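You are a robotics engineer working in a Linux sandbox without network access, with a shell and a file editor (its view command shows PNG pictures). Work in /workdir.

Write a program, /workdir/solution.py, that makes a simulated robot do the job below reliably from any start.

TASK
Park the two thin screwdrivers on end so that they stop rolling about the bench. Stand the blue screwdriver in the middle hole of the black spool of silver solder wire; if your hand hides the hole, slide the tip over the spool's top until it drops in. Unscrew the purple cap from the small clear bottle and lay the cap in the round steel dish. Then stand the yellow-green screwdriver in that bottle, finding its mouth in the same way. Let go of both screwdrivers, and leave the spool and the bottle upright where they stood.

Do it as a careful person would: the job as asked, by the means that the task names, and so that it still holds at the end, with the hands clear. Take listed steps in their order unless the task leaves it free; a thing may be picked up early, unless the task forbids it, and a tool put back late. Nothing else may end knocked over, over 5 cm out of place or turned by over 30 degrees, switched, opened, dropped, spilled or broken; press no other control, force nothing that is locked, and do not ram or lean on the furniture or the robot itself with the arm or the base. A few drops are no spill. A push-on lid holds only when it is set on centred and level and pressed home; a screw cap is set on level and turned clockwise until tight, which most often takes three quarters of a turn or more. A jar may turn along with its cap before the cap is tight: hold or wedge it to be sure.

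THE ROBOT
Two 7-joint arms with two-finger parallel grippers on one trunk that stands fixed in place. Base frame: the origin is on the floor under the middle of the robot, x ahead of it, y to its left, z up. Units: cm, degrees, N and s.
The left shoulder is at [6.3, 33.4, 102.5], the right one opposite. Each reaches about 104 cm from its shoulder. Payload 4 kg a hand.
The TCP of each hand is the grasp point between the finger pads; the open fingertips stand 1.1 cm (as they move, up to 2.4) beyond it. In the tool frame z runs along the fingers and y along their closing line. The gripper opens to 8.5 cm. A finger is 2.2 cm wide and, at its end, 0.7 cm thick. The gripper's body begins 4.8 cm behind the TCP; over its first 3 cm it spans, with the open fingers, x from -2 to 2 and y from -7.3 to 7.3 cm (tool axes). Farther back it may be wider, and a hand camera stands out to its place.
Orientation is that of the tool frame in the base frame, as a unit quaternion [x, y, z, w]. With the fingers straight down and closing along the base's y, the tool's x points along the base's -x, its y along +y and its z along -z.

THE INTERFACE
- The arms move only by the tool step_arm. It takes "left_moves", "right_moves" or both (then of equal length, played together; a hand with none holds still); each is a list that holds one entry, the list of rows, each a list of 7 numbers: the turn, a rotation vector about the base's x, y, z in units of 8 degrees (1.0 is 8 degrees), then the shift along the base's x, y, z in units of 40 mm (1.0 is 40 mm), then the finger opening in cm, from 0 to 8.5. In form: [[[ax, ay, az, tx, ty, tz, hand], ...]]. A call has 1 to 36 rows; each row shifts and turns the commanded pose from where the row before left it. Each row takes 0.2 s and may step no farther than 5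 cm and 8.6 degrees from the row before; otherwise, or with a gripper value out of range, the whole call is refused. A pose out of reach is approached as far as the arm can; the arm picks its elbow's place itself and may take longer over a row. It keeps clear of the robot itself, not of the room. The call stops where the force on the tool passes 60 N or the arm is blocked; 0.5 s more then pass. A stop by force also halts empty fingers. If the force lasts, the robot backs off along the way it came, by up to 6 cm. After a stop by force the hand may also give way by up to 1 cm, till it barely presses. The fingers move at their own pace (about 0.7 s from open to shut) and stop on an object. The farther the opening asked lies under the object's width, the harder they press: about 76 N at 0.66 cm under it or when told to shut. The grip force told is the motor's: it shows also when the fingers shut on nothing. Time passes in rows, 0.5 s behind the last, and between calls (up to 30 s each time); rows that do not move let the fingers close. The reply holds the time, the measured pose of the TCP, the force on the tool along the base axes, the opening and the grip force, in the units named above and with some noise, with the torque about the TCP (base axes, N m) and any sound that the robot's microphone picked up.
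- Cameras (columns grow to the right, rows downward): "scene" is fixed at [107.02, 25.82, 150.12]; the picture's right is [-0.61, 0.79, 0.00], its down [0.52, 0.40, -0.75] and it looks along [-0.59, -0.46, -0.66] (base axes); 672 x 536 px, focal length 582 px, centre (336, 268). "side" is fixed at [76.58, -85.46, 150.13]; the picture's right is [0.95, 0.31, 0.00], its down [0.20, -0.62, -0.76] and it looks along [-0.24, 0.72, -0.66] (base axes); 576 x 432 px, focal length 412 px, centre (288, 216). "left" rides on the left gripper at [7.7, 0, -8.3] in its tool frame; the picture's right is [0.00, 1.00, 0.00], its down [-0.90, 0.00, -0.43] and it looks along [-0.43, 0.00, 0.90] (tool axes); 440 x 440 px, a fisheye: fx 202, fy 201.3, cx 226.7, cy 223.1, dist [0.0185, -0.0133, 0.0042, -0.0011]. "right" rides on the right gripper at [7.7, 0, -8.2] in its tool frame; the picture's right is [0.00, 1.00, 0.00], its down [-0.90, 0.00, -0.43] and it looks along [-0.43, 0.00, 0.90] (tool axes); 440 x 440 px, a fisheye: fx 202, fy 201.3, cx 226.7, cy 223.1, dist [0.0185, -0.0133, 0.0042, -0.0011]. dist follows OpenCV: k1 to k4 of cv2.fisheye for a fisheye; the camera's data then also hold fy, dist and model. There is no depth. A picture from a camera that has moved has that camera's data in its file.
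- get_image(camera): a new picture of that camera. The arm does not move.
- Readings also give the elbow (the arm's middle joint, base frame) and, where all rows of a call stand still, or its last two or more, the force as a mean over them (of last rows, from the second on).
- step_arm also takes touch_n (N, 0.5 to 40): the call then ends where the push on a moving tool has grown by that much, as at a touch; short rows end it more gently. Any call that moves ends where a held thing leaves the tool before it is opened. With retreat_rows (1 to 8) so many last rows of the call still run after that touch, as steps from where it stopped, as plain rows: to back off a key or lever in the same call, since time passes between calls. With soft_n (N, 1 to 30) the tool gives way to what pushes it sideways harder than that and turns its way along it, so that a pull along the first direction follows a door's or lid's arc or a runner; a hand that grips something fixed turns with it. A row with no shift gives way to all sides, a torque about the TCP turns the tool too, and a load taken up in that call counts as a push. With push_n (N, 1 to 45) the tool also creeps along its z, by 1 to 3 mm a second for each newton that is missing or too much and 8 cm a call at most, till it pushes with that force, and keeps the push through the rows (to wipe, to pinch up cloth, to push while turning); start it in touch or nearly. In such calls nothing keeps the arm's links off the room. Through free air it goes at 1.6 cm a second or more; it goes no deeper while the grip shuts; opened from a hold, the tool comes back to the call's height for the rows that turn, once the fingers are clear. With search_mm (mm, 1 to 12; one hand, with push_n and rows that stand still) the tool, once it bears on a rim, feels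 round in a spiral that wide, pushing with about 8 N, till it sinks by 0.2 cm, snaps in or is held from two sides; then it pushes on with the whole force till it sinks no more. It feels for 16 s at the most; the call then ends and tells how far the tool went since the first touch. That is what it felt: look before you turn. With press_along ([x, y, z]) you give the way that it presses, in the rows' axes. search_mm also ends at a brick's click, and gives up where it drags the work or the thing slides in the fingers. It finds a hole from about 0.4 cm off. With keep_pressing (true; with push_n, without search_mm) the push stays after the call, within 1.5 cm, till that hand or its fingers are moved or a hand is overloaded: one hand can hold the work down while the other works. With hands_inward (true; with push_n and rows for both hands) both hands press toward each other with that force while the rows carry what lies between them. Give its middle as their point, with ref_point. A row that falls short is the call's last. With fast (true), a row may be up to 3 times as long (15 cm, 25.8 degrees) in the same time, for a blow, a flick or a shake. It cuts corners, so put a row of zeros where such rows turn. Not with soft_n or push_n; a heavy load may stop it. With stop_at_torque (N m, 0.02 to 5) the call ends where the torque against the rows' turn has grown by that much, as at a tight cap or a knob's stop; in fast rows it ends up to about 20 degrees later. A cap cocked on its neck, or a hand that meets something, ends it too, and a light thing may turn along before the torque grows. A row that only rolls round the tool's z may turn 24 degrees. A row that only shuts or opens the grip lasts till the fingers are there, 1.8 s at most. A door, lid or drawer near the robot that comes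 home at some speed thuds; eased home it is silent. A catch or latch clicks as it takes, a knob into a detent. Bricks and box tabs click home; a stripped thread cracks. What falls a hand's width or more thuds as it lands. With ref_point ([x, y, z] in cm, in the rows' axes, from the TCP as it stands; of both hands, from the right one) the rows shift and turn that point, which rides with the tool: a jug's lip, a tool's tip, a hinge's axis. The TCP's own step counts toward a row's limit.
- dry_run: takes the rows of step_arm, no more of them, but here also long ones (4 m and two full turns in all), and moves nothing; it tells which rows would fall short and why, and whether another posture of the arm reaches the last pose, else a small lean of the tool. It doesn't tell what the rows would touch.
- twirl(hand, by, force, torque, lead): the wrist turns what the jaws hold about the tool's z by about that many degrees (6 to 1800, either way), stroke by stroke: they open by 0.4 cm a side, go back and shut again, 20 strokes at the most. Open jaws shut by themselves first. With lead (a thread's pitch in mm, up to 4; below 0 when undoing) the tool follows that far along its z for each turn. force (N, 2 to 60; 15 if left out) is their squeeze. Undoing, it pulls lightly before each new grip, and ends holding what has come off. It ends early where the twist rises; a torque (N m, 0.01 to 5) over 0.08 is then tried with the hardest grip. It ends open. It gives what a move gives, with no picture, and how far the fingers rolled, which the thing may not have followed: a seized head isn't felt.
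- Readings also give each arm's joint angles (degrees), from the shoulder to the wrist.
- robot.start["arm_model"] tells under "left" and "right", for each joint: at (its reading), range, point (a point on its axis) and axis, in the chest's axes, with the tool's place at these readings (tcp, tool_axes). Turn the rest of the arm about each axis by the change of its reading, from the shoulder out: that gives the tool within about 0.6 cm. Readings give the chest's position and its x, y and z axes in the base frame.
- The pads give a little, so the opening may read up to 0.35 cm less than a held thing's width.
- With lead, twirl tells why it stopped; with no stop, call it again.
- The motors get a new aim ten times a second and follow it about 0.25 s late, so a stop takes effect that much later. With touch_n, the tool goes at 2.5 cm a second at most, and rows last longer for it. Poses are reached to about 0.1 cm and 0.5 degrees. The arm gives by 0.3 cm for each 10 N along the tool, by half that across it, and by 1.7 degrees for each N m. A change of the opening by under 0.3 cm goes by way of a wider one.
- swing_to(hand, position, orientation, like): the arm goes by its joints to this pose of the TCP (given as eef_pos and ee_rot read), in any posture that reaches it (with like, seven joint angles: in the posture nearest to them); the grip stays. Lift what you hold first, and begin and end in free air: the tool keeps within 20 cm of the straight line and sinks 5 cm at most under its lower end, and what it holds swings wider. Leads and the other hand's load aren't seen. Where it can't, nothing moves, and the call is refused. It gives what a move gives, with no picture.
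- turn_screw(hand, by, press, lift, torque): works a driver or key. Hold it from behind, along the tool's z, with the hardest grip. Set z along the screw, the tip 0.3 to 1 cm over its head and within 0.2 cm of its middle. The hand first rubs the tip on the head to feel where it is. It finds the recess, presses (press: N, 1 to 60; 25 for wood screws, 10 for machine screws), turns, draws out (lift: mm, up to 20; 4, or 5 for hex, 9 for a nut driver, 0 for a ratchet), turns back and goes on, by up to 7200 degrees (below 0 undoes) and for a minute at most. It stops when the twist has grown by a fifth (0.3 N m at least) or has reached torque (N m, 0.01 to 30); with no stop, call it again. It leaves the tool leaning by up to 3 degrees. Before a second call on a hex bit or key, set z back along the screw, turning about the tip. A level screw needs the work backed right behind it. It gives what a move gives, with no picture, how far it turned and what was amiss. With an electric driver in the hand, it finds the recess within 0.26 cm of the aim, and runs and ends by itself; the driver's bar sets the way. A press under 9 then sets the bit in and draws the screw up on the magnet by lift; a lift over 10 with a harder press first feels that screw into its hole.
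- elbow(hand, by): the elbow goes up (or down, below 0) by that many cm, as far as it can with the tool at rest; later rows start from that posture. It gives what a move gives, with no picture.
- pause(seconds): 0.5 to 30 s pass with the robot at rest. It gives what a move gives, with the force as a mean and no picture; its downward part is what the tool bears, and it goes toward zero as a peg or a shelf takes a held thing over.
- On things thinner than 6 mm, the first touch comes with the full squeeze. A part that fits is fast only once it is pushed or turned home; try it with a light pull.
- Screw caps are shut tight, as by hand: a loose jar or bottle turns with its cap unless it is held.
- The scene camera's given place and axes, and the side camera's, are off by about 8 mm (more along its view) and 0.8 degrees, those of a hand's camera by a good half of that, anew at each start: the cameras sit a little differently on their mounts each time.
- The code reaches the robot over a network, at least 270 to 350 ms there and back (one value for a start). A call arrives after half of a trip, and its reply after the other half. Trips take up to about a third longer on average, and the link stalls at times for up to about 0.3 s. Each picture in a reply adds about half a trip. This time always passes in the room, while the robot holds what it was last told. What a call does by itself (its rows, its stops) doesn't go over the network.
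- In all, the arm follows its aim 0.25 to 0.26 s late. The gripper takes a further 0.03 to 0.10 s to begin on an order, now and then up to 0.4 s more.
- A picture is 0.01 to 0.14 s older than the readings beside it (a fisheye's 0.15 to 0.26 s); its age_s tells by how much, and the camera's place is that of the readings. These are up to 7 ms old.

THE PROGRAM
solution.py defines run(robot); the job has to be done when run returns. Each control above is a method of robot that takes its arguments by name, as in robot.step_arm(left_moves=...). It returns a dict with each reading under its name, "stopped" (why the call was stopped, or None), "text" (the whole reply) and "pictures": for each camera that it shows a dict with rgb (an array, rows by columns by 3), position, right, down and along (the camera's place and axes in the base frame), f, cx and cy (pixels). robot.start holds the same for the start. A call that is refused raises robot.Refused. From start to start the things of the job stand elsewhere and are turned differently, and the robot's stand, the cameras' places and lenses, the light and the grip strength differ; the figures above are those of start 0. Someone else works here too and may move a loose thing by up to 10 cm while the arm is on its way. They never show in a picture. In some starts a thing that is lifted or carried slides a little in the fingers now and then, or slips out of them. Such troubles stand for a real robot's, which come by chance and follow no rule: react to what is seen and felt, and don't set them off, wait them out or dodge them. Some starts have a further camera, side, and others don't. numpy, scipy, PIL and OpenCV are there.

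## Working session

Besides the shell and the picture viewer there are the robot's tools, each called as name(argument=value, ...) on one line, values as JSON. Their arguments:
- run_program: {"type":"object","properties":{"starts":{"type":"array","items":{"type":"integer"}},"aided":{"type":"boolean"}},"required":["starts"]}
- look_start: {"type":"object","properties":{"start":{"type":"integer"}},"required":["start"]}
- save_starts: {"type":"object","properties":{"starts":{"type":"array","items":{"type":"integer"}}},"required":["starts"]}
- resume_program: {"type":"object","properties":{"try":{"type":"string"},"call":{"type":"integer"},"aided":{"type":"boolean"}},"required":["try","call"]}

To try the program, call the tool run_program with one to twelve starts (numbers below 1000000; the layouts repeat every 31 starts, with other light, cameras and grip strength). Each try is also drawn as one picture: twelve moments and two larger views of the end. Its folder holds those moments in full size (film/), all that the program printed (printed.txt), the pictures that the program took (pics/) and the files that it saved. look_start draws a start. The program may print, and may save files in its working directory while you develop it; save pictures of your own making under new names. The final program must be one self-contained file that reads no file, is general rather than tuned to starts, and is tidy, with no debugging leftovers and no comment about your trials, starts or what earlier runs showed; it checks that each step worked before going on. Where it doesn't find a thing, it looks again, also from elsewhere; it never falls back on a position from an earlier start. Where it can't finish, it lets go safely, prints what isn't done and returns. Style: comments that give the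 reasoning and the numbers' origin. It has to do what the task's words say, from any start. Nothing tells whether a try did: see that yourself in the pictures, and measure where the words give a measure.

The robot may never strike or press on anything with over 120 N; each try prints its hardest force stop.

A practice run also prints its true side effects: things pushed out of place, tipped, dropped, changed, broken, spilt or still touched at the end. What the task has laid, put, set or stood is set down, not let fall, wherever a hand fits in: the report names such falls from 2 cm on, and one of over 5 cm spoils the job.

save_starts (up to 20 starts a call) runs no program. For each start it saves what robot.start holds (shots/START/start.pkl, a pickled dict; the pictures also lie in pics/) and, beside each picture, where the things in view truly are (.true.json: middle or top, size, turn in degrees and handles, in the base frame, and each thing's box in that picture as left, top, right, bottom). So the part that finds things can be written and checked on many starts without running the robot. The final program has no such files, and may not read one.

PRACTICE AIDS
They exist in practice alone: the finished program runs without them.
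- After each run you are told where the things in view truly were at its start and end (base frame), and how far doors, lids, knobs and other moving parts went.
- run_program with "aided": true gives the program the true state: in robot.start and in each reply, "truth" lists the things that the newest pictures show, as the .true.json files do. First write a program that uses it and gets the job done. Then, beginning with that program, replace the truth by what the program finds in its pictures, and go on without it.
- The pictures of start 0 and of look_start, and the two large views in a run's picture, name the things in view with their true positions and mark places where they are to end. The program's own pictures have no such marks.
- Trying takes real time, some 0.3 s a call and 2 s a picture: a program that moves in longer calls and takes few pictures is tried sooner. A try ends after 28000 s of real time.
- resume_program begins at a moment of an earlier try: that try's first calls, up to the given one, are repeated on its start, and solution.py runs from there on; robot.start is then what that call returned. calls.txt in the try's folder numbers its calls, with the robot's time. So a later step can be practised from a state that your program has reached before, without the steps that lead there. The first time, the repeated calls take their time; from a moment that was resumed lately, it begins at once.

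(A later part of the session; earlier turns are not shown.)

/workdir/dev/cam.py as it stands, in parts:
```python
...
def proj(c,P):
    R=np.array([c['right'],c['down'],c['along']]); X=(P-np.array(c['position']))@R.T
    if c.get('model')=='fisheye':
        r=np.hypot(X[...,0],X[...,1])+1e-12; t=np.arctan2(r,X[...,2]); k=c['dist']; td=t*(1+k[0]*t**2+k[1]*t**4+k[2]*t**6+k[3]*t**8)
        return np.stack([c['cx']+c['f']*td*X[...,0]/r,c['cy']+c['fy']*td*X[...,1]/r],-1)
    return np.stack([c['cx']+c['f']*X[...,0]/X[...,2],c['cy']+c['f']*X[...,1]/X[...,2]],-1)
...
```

View /workdir/pics/a.png

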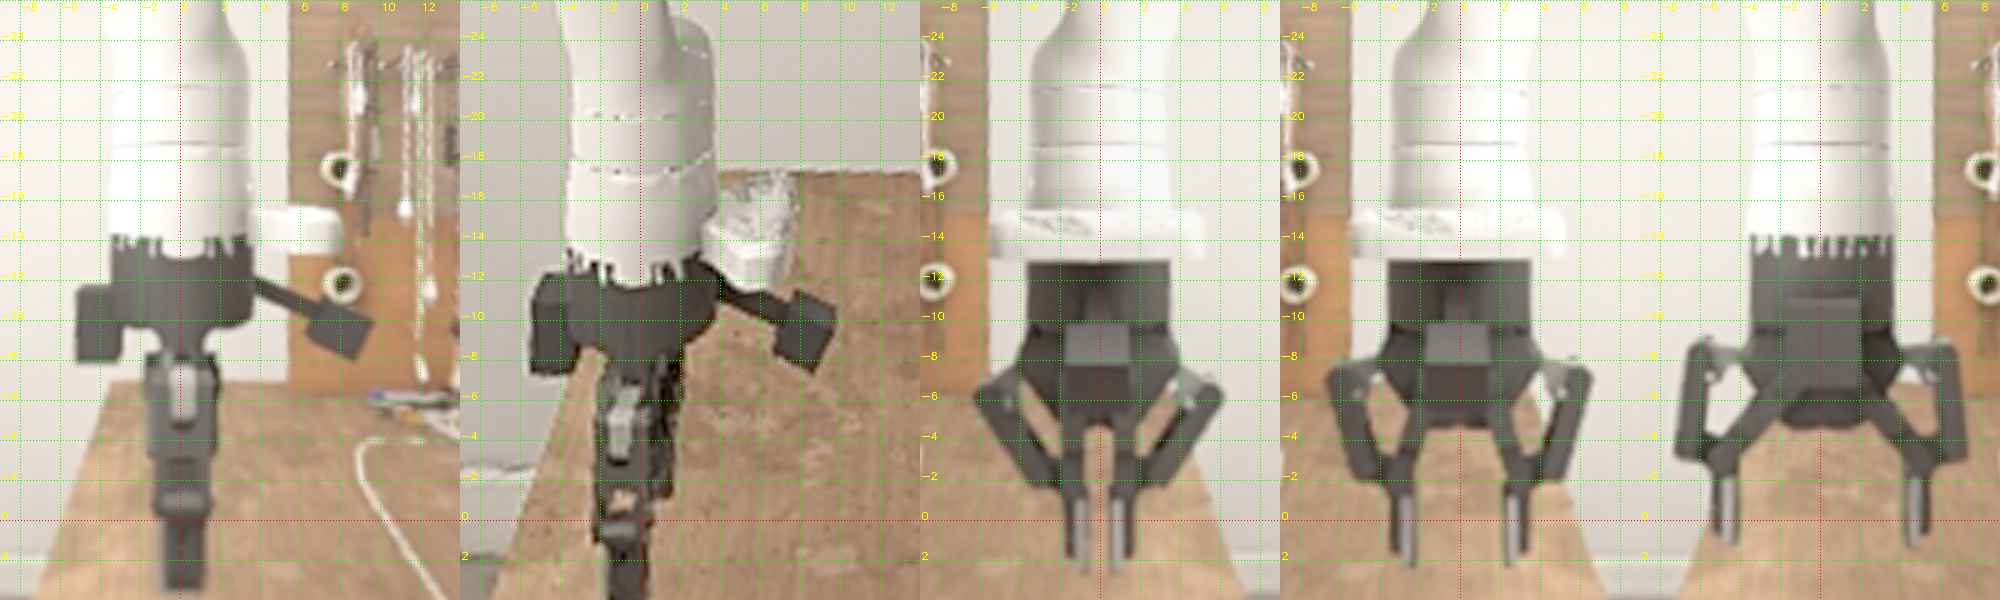

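```bash
cd /workdir; mkdir -p src; cat > src/10_head.py <<'E'
"""Park two screwdrivers on end: the blue one in the solder spool, the yellow-green one in the bottle.

Plan
  1. Calibrate all cameras against each other on the grain of the bench, which also gives its height.
  2. Pick the blue screwdriver up by the end of its handle, turn it upright, measure it in the hand
     with the other hand's camera and lower it into the spool's middle hole until it stands.
  3. Hold the bottle with one hand, unscrew the cap in strokes with the other, lay the cap in the dish.
  4. Stand the yellow-green screwdriver in the bottle as in 2.
Everything is looked at again just before it is touched, since it may have been moved, and each step
is checked in new pictures before the next one begins.

Units are cm, degrees and N, in the base frame unless tool axes are named.
"""
import itertools
from collections import namedtuple

import cv2
import numpy as np
from scipy.optimize import least_squares
from scipy.spatial.transform import Rotation

HANDS = ("left", "right")
OTHER = {"left": "right", "right": "left"}
UP = np.array([0.0, 0.0, 1.0])


class Setback(Exception):
    """A step did not work out; the caller looks again and tries anew."""


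# ---------------------------------------------------------------------------------------- geometry

def unit(v):
    v = np.asarray(v, float)
    return v / np.maximum(np.linalg.norm(v, axis=-1, keepdims=True), 1e-12)


def norm(v):
    return np.linalg.norm(v, axis=-1)


def axis_turn(axis, degrees):
    """Rotation matrices about the x (0), y (1) or z (2) axis, for one angle or an array of them."""
    angle = np.radians(np.asarray(degrees, float))
    i, j = (axis + 1) % 3, (axis + 2) % 3
    m = np.zeros(angle.shape + (3, 3))
    m[..., axis, axis] = 1.0
    m[..., i, i] = m[..., j, j] = np.cos(angle)
    m[..., j, i] = np.sin(angle)
    m[..., i, j] = -np.sin(angle)
    return m


def rot_x(degrees):
    return axis_turn(0, degrees)


def rot_y(degrees):
    return axis_turn(1, degrees)


def rot_z(degrees):
    return axis_turn(2, degrees)


def turn_between(r_from, r_to):
    """The rotation vector, in degrees, that takes one orientation to another."""
    return Rotation.from_matrix(r_to @ r_from.T).as_rotvec(degrees=True)


def turned(rotvec):
    return Rotation.from_rotvec(rotvec, degrees=True).as_matrix()


def heading(v):
    return float(np.degrees(np.arctan2(v[1], v[0])))


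def level(degrees):
    return np.array([np.cos(np.radians(degrees)), np.sin(np.radians(degrees)), 0.0])


def at_height(point, z):
    return np.array([point[0], point[1], z], float)


def angle_between(a, b):
    return float(np.degrees(np.arccos(np.clip(unit(a) @ unit(b), -1.0, 1.0))))

E
cat > src/30_camera.py <<'E'

# ----------------------------------------------------------------------------------------- cameras

class View:
    """One picture with its camera. `errors` holds each camera's mounting error once it is known."""

    def __init__(self, name, picture, errors, gap=8.5):
        self.name, self.errors, self.gap = name, errors, gap
        self.rgb = np.asarray(picture["rgb"])[..., :3].astype(np.float32)
        self.given_origin = np.array(picture["position"], float)
        axes = np.column_stack([picture["right"], picture["down"], picture["along"]])
        self.given_axes = Rotation.from_matrix(axes).as_matrix()
        self.focal = np.array([picture["f"], picture.get("fy", picture["f"])], float)
        self.centre = np.array([picture["cx"], picture["cy"]], float)
        self.fisheye = picture.get("model") == "fisheye"
        self.dist = np.array(picture.get("dist", np.zeros(4)), float)
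        self.usable = self._usable_pixels()

    def frame(self, error=None):
        """The camera's place and axes, corrected by a shift (cm) and a turn (degrees) in its own axes."""
        error = self.errors.get(self.name, np.zeros(6)) if error is None else error
        return self.given_origin + self.given_axes @ error[:3], self.given_axes @ turned(error[3:])

    @property
    def origin(self):
        return self.frame()[0]

    def _bend(self, theta):
        k, t2 = self.dist, theta * theta
        return 1 + t2 * (k[0] + t2 * (k[1] + t2 * (k[2] + t2 * k[3])))

    def _pixels(self, local):
        if self.fisheye:
            r = np.hypot(local[..., 0], local[..., 1]) + 1e-9
            theta = np.minimum(np.arctan2(r, local[..., 2]), 1.5)
            scale = theta * self._bend(theta) / r
        else:
            scale = 1 / np.maximum(local[..., 2], 1e-3)
        return self.centre + self.focal * local[..., :2] * scale[..., None]

    def project(self, points):
        origin, axes = self.frame()
        return self._pixels((points - origin) @ axes)

    def local_rays(self, pixels):
        xy = (pixels - self.centre) / self.focal
        if not self.fisheye:
            return unit(np.concatenate([xy, np.ones_like(xy[..., :1])], -1))
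        bent = norm(xy)[..., None] + 1e-9
        theta = bent
        for _ in range(5):
            theta = bent / self._bend(theta)
        return np.concatenate([xy / bent * np.sin(theta), np.cos(theta)], -1)

    def rays(self, pixels):
        return self.local_rays(pixels) @ self.frame()[1].T

    def pixel_size(self, point):
        return float(norm(point - self.origin) / self.focal[0])

    def _usable_pixels(self):
        """A hand camera shows nothing outside its image circle or behind its own gripper."""
        usable = np.zeros(self.rgb.shape[:2], np.uint8)
        usable[2:-2, 2:-2] = 1
        if self.name in HANDS:
            rows, cols = np.indices(usable.shape)
            usable[np.hypot(cols - self.centre[0], rows - self.centre[1]) > 1.08 * self.focal[0]] = 0
            for box in gripper_boxes(self.gap):
                outline = self._pixels((box - CAMERA_IN_TOOL) @ CAMERA_AXES_IN_TOOL)
                cv2.fillConvexPoly(usable, cv2.convexHull(outline.astype(np.int32)), 0)
        return usable

    def sample(self, points):
        """Colours at a 2-D array of points, and whether each of them is in sight."""
        uv = self.project(points).astype(np.float32)
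        colours = cv2.remap(self.rgb, uv[..., 0], uv[..., 1], cv2.INTER_LINEAR)
        return colours, cv2.remap(self.usable, uv[..., 0], uv[..., 1], cv2.INTER_NEAREST) > 0


def level_grid(x_range, y_range, z, step):
    """Points of a level plane; rows run along x and columns along y."""
    x, y = np.meshgrid(np.arange(*x_range, step), np.arange(*y_range, step), indexing="ij")
    return np.stack([x, y, np.full_like(x, z)], -1)


def meet_height(origin, rays, z):
    return origin + rays * ((z - origin[..., 2]) / rays[..., 2])[..., None]


def blur(image, sigma):
    return cv2.GaussianBlur(image.astype(np.float32), (0, 0), sigma)


def peak_offset(before, at, after):
    """Where a parabola through three samples peaks, in samples from the middle one."""
    return 0.5 * (before - after) / np.minimum(before - 2 * at + after, -1e-9)


def is_wood(colours):
    """The bench is a warm brown: red well above blue, green between them."""
    r, g, b = np.moveaxis(colours, -1, 0)
    return (r > 1.3 * b) & (r > 1.08 * g) & (g > b) & (r > 45)


def grain_matches(views, z, search, step=0.15, half=14):
    """Find the same patches of wood grain in pairs of views, both laid flat on the plane at height z.

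    Returns the two views' indices and the two rays in their cameras' axes for each match.
    """
    grid = level_grid(WORK_X, WORK_Y, z, step)
    span = int(search / step)
    flats = []
    for view in views:
        colours, seen = view.sample(grid)
        sight = grid - view.origin
        # A pixel's footprint grows with distance and slant; beyond 0.45 cm the grain is gone.
        sharp = norm(sight) ** 2 / np.abs(sight[..., 2]) / view.focal[0] < 0.45
        grey = np.log(colours.sum(-1) + 30)
        good = cv2.erode((seen & sharp & is_wood(blur(colours, 1.5))).astype(np.uint8),
                         np.ones((2 * half + 1,) * 2, np.uint8))
        flats.append((blur(grey, 1.0) - blur(grey, 4.0), good > 0))
    edge = half + span
    spots = np.zeros(grid.shape[:2], bool)
    spots[edge:-edge:half + 4, edge:-edge:half + 4] = True
    first, second, rays_a, rays_b = [], [], [], []
    for a, b in itertools.combinations(range(len(views)), 2):
        shared = np.argwhere(spots & flats[a][1] & flats[b][1])
        pairs = []
        for i, j in shared[::max(1, len(shared) // 70)]:
            patch = flats[a][0][i - half:i + half + 1, j - half:j + half + 1]
            area = flats[b][0][i - edge:i + edge + 1, j - edge:j + edge + 1]
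            fit = cv2.matchTemplate(area, patch, cv2.TM_CCOEFF_NORMED)
            u, v = np.unravel_index(fit.argmax(), fit.shape)
            if fit[u, v] > 0.6 and 0 < u < 2 * span and 0 < v < 2 * span:
                shift = [u - span + peak_offset(*fit[u - 1:u + 2, v]),
                         v - span + peak_offset(*fit[u, v - 1:v + 2]), 0]
                pairs.append((grid[i, j], grid[i, j] + step * np.array(shift)))
        if pairs:
            pairs = np.array(pairs)
            first += [a] * len(pairs)
            second += [b] * len(pairs)
            rays_a += list(views[a].local_rays(views[a].project(pairs[:, 0])))
            rays_b += list(views[b].local_rays(views[b].project(pairs[:, 1])))
    return np.array(first, int), np.array(second, int), np.array(rays_a), np.array(rays_b)


def calibrate(views, errors, z):
    """Fit each camera's mounting error and the bench's height so that all views agree on the grain.

    The hands' poses are exact, so views from differently turned hands pin the errors down.
    Fills `errors`; returns the height and the median disagreement that is left, both in cm.
    """
    names = sorted({view.name for view in views})
    # The data sheet's errors: 0.8 cm and 0.8 degrees for fixed cameras, a good half on a hand.
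    spread = np.repeat([0.5 if name in HANDS else 0.9 for name in names], 6)
    x = np.append(np.concatenate([errors.get(name, np.zeros(6)) for name in names]), z)
    for search, tolerance in ((4.0, 0.3), (0.8, 0.05)):
        first, second, rays_a, rays_b = grain_matches(views, x[-1], search)
        if len(first) < 50:
            raise Setback("too little of the bench is in sight to calibrate the cameras")

        def disagreement(x):
            frames = [view.frame(x[:-1].reshape(-1, 6)[names.index(view.name)]) for view in views]
            origins, axes = (np.array(part) for part in zip(*frames))
            a, b = (meet_height(origins[k], np.einsum("nij,nj->ni", axes[k], rays), x[-1])
                    for k, rays in ((first, rays_a), (second, rays_b)))
            return (a - b)[:, :2]

        def residuals(x):
            return np.concatenate([disagreement(x).ravel(), 0.03 * x[:-1] / spread])

        x = least_squares(residuals, x, loss="soft_l1", f_scale=tolerance, max_nfev=20).x
        x = least_squares(residuals, x, loss="cauchy", f_scale=tolerance, max_nfev=20).x
        errors.update(zip(names, x[:-1].reshape(-1, 6)))
    return float(x[-1]), float(np.median(norm(disagreement(x))))

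E
cat > src/20_tmp.py <<'E'
WORK_X=(40,100); WORK_Y=(-70,55)
CAMERA_IN_TOOL=np.array([7.7,0,-8.25]); CAMERA_AXES_IN_TOOL=np.array([[0,1,0],[-.9026,0,-.4304],[-.4304,0,.9026]]).T
def gripper_boxes(gap):
    return []
E
cat > /tmp/c.py <<'E'
import pickle,time
for f in('10_head','20_tmp','30_camera'): exec(open(f'src/{f}.py').read())
np.set_printoptions(precision=3,suppress=True,linewidth=150)
L=pickle.load(open('runs/003_start0/log.pkl','rb'))
S=pickle.load(open('shots/0/start.pkl','rb'))['pictures']
cal={h:[l for l in L if l[0]=='cal' and l[1]==h] for h in HANDS}
for idx,fixed in(([0,1,2,3,4,5,6,8],0),([0,1,4,5],0),([0,5,8],0),([0,5,8],1),([0,1,4],1),([10,5,8,3],1)):
    err={}; t=time.time()
    V=[View(h,cal[h][i][2],err) for h in HANDS for i in idx]+[View(n,S[n],err) for n in('scene','side') if fixed]
    print(idx,calibrate(V,err,78.5),time.time()-t)
    for k,v in err.items(): print('  ',k,v)
E
python3 /tmp/c.py
```

```text
[0, 1, 2, 3, 4, 5, 6, 8] (77.98452926338757, 0.05434803531250842) 4.580976486206055
   left [-0.252  0.274 -0.974  0.359  0.079 -0.337]
   right [-0.094  0.069 -1.195 -0.195 -0.004 -0.294]
[0, 1, 4, 5] (78.03012960659937, 0.04283883862943459) 1.39739990234375
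   left [-0.234  0.264 -1.034  0.335  0.054 -0.381]
   right [-0.112  0.072 -1.256 -0.202  0.038 -0.319]
[0, 5, 8] (77.93220510148899, 0.04531226950159306) 0.7905721664428711
   left [-0.198  0.26  -0.95   0.326  0.015 -0.294]
   right [-0.057  0.108 -1.063 -0.226 -0.089 -0.229]
[0, 5, 8] (77.92441720222371, 0.039427921645851675) 1.3393776416778564
   left [-0.187  0.248 -0.938  0.307  0.012 -0.287]
   right [-0.072  0.11  -1.06  -0.232 -0.066 -0.215]
   scene [ 0.793 -0.826 -0.741  0.04   0.255 -0.118]
   side [-0.067 -0.552  0.623 -0.196  0.132 -0.542]
[0, 1, 4] (78.14335564890285, 0.02941503255016252) 1.3651597499847412
   left [-0.209  0.332 -1.166  0.36   0.032 -0.445]
   right [-0.102  0.103 -1.334 -0.208  0.001 -0.299]
   scene [ 0.853 -0.883 -1.019  0.109  0.2   -0.151]
   side [-0.086 -0.831  0.307 -0.261  0.145 -0.595]
[10, 5, 8, 3] (77.99012720372211, 0.04041648696005521) 1.98014497756958
   left [-0.276  0.315 -0.963  0.392  0.125 -0.293]
   right [-0.085  0.152 -1.186 -0.122 -0.031 -0.199]
   scene [ 0.844 -0.853 -0.874  0.051  0.245 -0.095]
   side [-0.113 -0.676  0.49  -0.221  0.156 -0.535]
```

```bash
cd /workdir; cat > /tmp/c2.py <<'E'
import pickle,time
for f in('10_head','20_tmp','30_camera'): exec(open(f'src/{f}.py').read())
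np.set_printoptions(precision=3,suppress=True,linewidth=150)
L=pickle.load(open('runs/003_start0/log.pkl','rb'))
S=pickle.load(open('shots/0/start.pkl','rb'))['pictures']
cal={h:[l for l in L if l[0]=='cal' and l[1]==h] for h in HANDS}
err={}
V=[View(h,cal[h][i][2],err) for h in HANDS for i in range(11)]
z,_=calibrate(V,err,78)
a,b,ra,rb=grain_matches(V,z,0.6)
pa=V[0]._pixels(ra);pb=V[0]._pixels(rb)
hid=np.array([HANDS.index(v.name) for v in V])
def dis(x,mode):
    E=x[:12].reshape(2,6); I=x[13:23].reshape(2,5)*(mode in(1,3)); PV=x[23:].reshape(-1,6)*(mode>=2)
    fr=[v.frame(E[hid[i]]+PV[i]) for i,v in enumerate(V)]
    O,A=(np.array(p) for p in zip(*fr)); out=[]
    for k,p in((a,pa),(b,pb)):
        J=I[hid[k]]; d=p-V[0].centre-J[:,:2]; d=d*(1+J[:,2:4]/100)*(1+J[:,4:5]/100*(norm(d)[:,None]/200)**2)
        out.append(meet_height(O[k],np.einsum('nij,nj->ni',A[k],V[0].local_rays(d+V[0].centre)),x[12]))
    return (out[0]-out[1])[:,:2]
x0=np.concatenate([err['left'],err['right'],[z],np.zeros(10+6*len(V))])
for mode in range(4):
    r=least_squares(lambda x:np.concatenate([dis(x,mode).ravel(),x[13:23]*.001,x[23:]*.1]),x0,loss='cauchy',f_scale=.05,max_nfev=12)
    print(mode,len(a),np.median(norm(dis(r.x,mode))),r.x[:12],r.x[12],r.x[13:23])
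    if mode==3: print(r.x[23:].reshape(-1,6))
E
python3 /tmp/c2.py
```

```text
0 15552 0.05570450062320172 [-0.265  0.277 -0.975  0.362  0.098 -0.325 -0.096  0.082 -1.212 -0.169 -0.005 -0.27 ] 77.99073306188657 [0. 0. 0. 0. 0. 0. 0. 0. 0. 0.]
1 15552 0.05252359889557014 [-0.241  0.28  -0.936  0.299  0.237 -0.314 -0.059  0.077 -1.3   -0.198  0.163 -0.258] 77.98212231963855 [ 0.597  0.227  0.057  0.076  0.028  0.759  0.055 -0.329 -0.286  0.174]
2 15552 0.020980672613749703 [-0.217  0.275 -0.917  0.348  0.077 -0.314 -0.102  0.108 -1.127 -0.16  -0.039 -0.226] 78.01515700855091 [-0.  0. -0.  0.  0.  0.  0. -0.  0.  0.]
3 15552 0.02027208627148253 [-0.225  0.267 -0.911  0.332  0.101 -0.316 -0.087  0.098 -1.167 -0.163  0.001 -0.227] 77.98959820778119 [ 0.098  0.017 -0.012  0.049  0.028  0.175 -0.022 -0.099 -0.067  0.031]
[[ 0.022 -0.001 -0.011 -0.007 -0.012 -0.014]
 [-0.009 -0.029 -0.021  0.037 -0.025  0.032]
 [-0.055  0.017  0.015  0.065 -0.024  0.038]
 [ 0.017  0.002 -0.01  -0.049  0.02  -0.048]
 [-0.032 -0.     0.044 -0.023  0.012 -0.084]
 [ 0.01  -0.015  0.018 -0.001 -0.001  0.065]
 [-0.013 -0.122  0.016 -0.136  0.047  0.024]
 [ 0.041  0.015 -0.015  0.005 -0.012 -0.032]
 [ 0.013  0.08  -0.005 -0.009 -0.007 -0.001]
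 [ 0.001 -0.001  0.001  0.025 -0.039  0.022]
 [ 0.045  0.045  0.03   0.064  0.043  0.007]
 [-0.059  0.01   0.046 -0.081 -0.01  -0.001]
 [-0.014  0.002 -0.017 -0.008  0.098  0.048]
 [ 0.059  0.049  0.025  0.079  0.018  0.011]
 [-0.021 -0.01  -0.015  0.017  0.005 -0.088]
 [ 0.015 -0.069 -0.018  0.044 -0.012 -0.083]
 [ 0.039 -0.018  0.019 -0.036 -0.048  0.066]
 [ 0.022 -0.088  0.045 -0.102  0.01   0.025]
 [-0.039  0.003  0.01   0.04  -0.042  0.006]
 [ 0.002  0.068 -0.012 -0.021 -0.009  0.073]
 [-0.05   0.023 -0.027  0.039  0.044 -0.035]
 [ 0.056  0.047 -0.012  0.036 -0.049  0.02 ]]
```

```bash
cd /workdir; cat > /tmp/g2.py <<'E'
import sys,pickle,json; sys.path.insert(0,'dev')
from cam import grid
from PIL import Image
for f in('10_head','20_tmp','30_camera'): exec(open(f'src/{f}.py').read())
err={'left':np.array([-0.225,0.267,-0.911,0.332,0.101,-0.316]),'right':np.array([-0.087,0.098,-1.167,-0.163,0.001,-0.227])}
def load(n):
    c=json.load(open(n+'.json')); c['rgb']=np.array(Image.open(n+'.png').convert('RGB')); return View(n.split('_')[-1],c,err)
def rect(v,o,u,w,ur,vr,res):
    U,V=np.meshgrid(np.arange(*ur,res),np.arange(*vr,res))
    return grid(v.sample(np.array(o)+U[...,None]*u+V[...,None]*w)[0].astype(np.uint8),ur,vr,res,1)
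P='runs/002_start0/pics/'
a=rect(load(P+'013_left'),[69.8,5.7,78.5],level(10),level(100),(-7.5,7.5),(-2,2),.015)
b=rect(load(P+'031_right'),[72.2,-24.1,78.4],level(142),level(232),(-7.5,7.5),(-2,2),.015)
v=load('shots/10/pics/000_scene'); o=np.array([66.5,-21.6,78]); u=unit(np.cross(o-v.origin,UP))
c=rect(v,o,u,-UP,(-4,4),(-14,2.02),.03)
h=a.shape[0]*2
cv2.imwrite('pics/a.png',np.hstack([np.vstack([a,b]),c[:h]])[...,::-1])
E
python3 /tmp/g2.py
```

```text
(no output)
```

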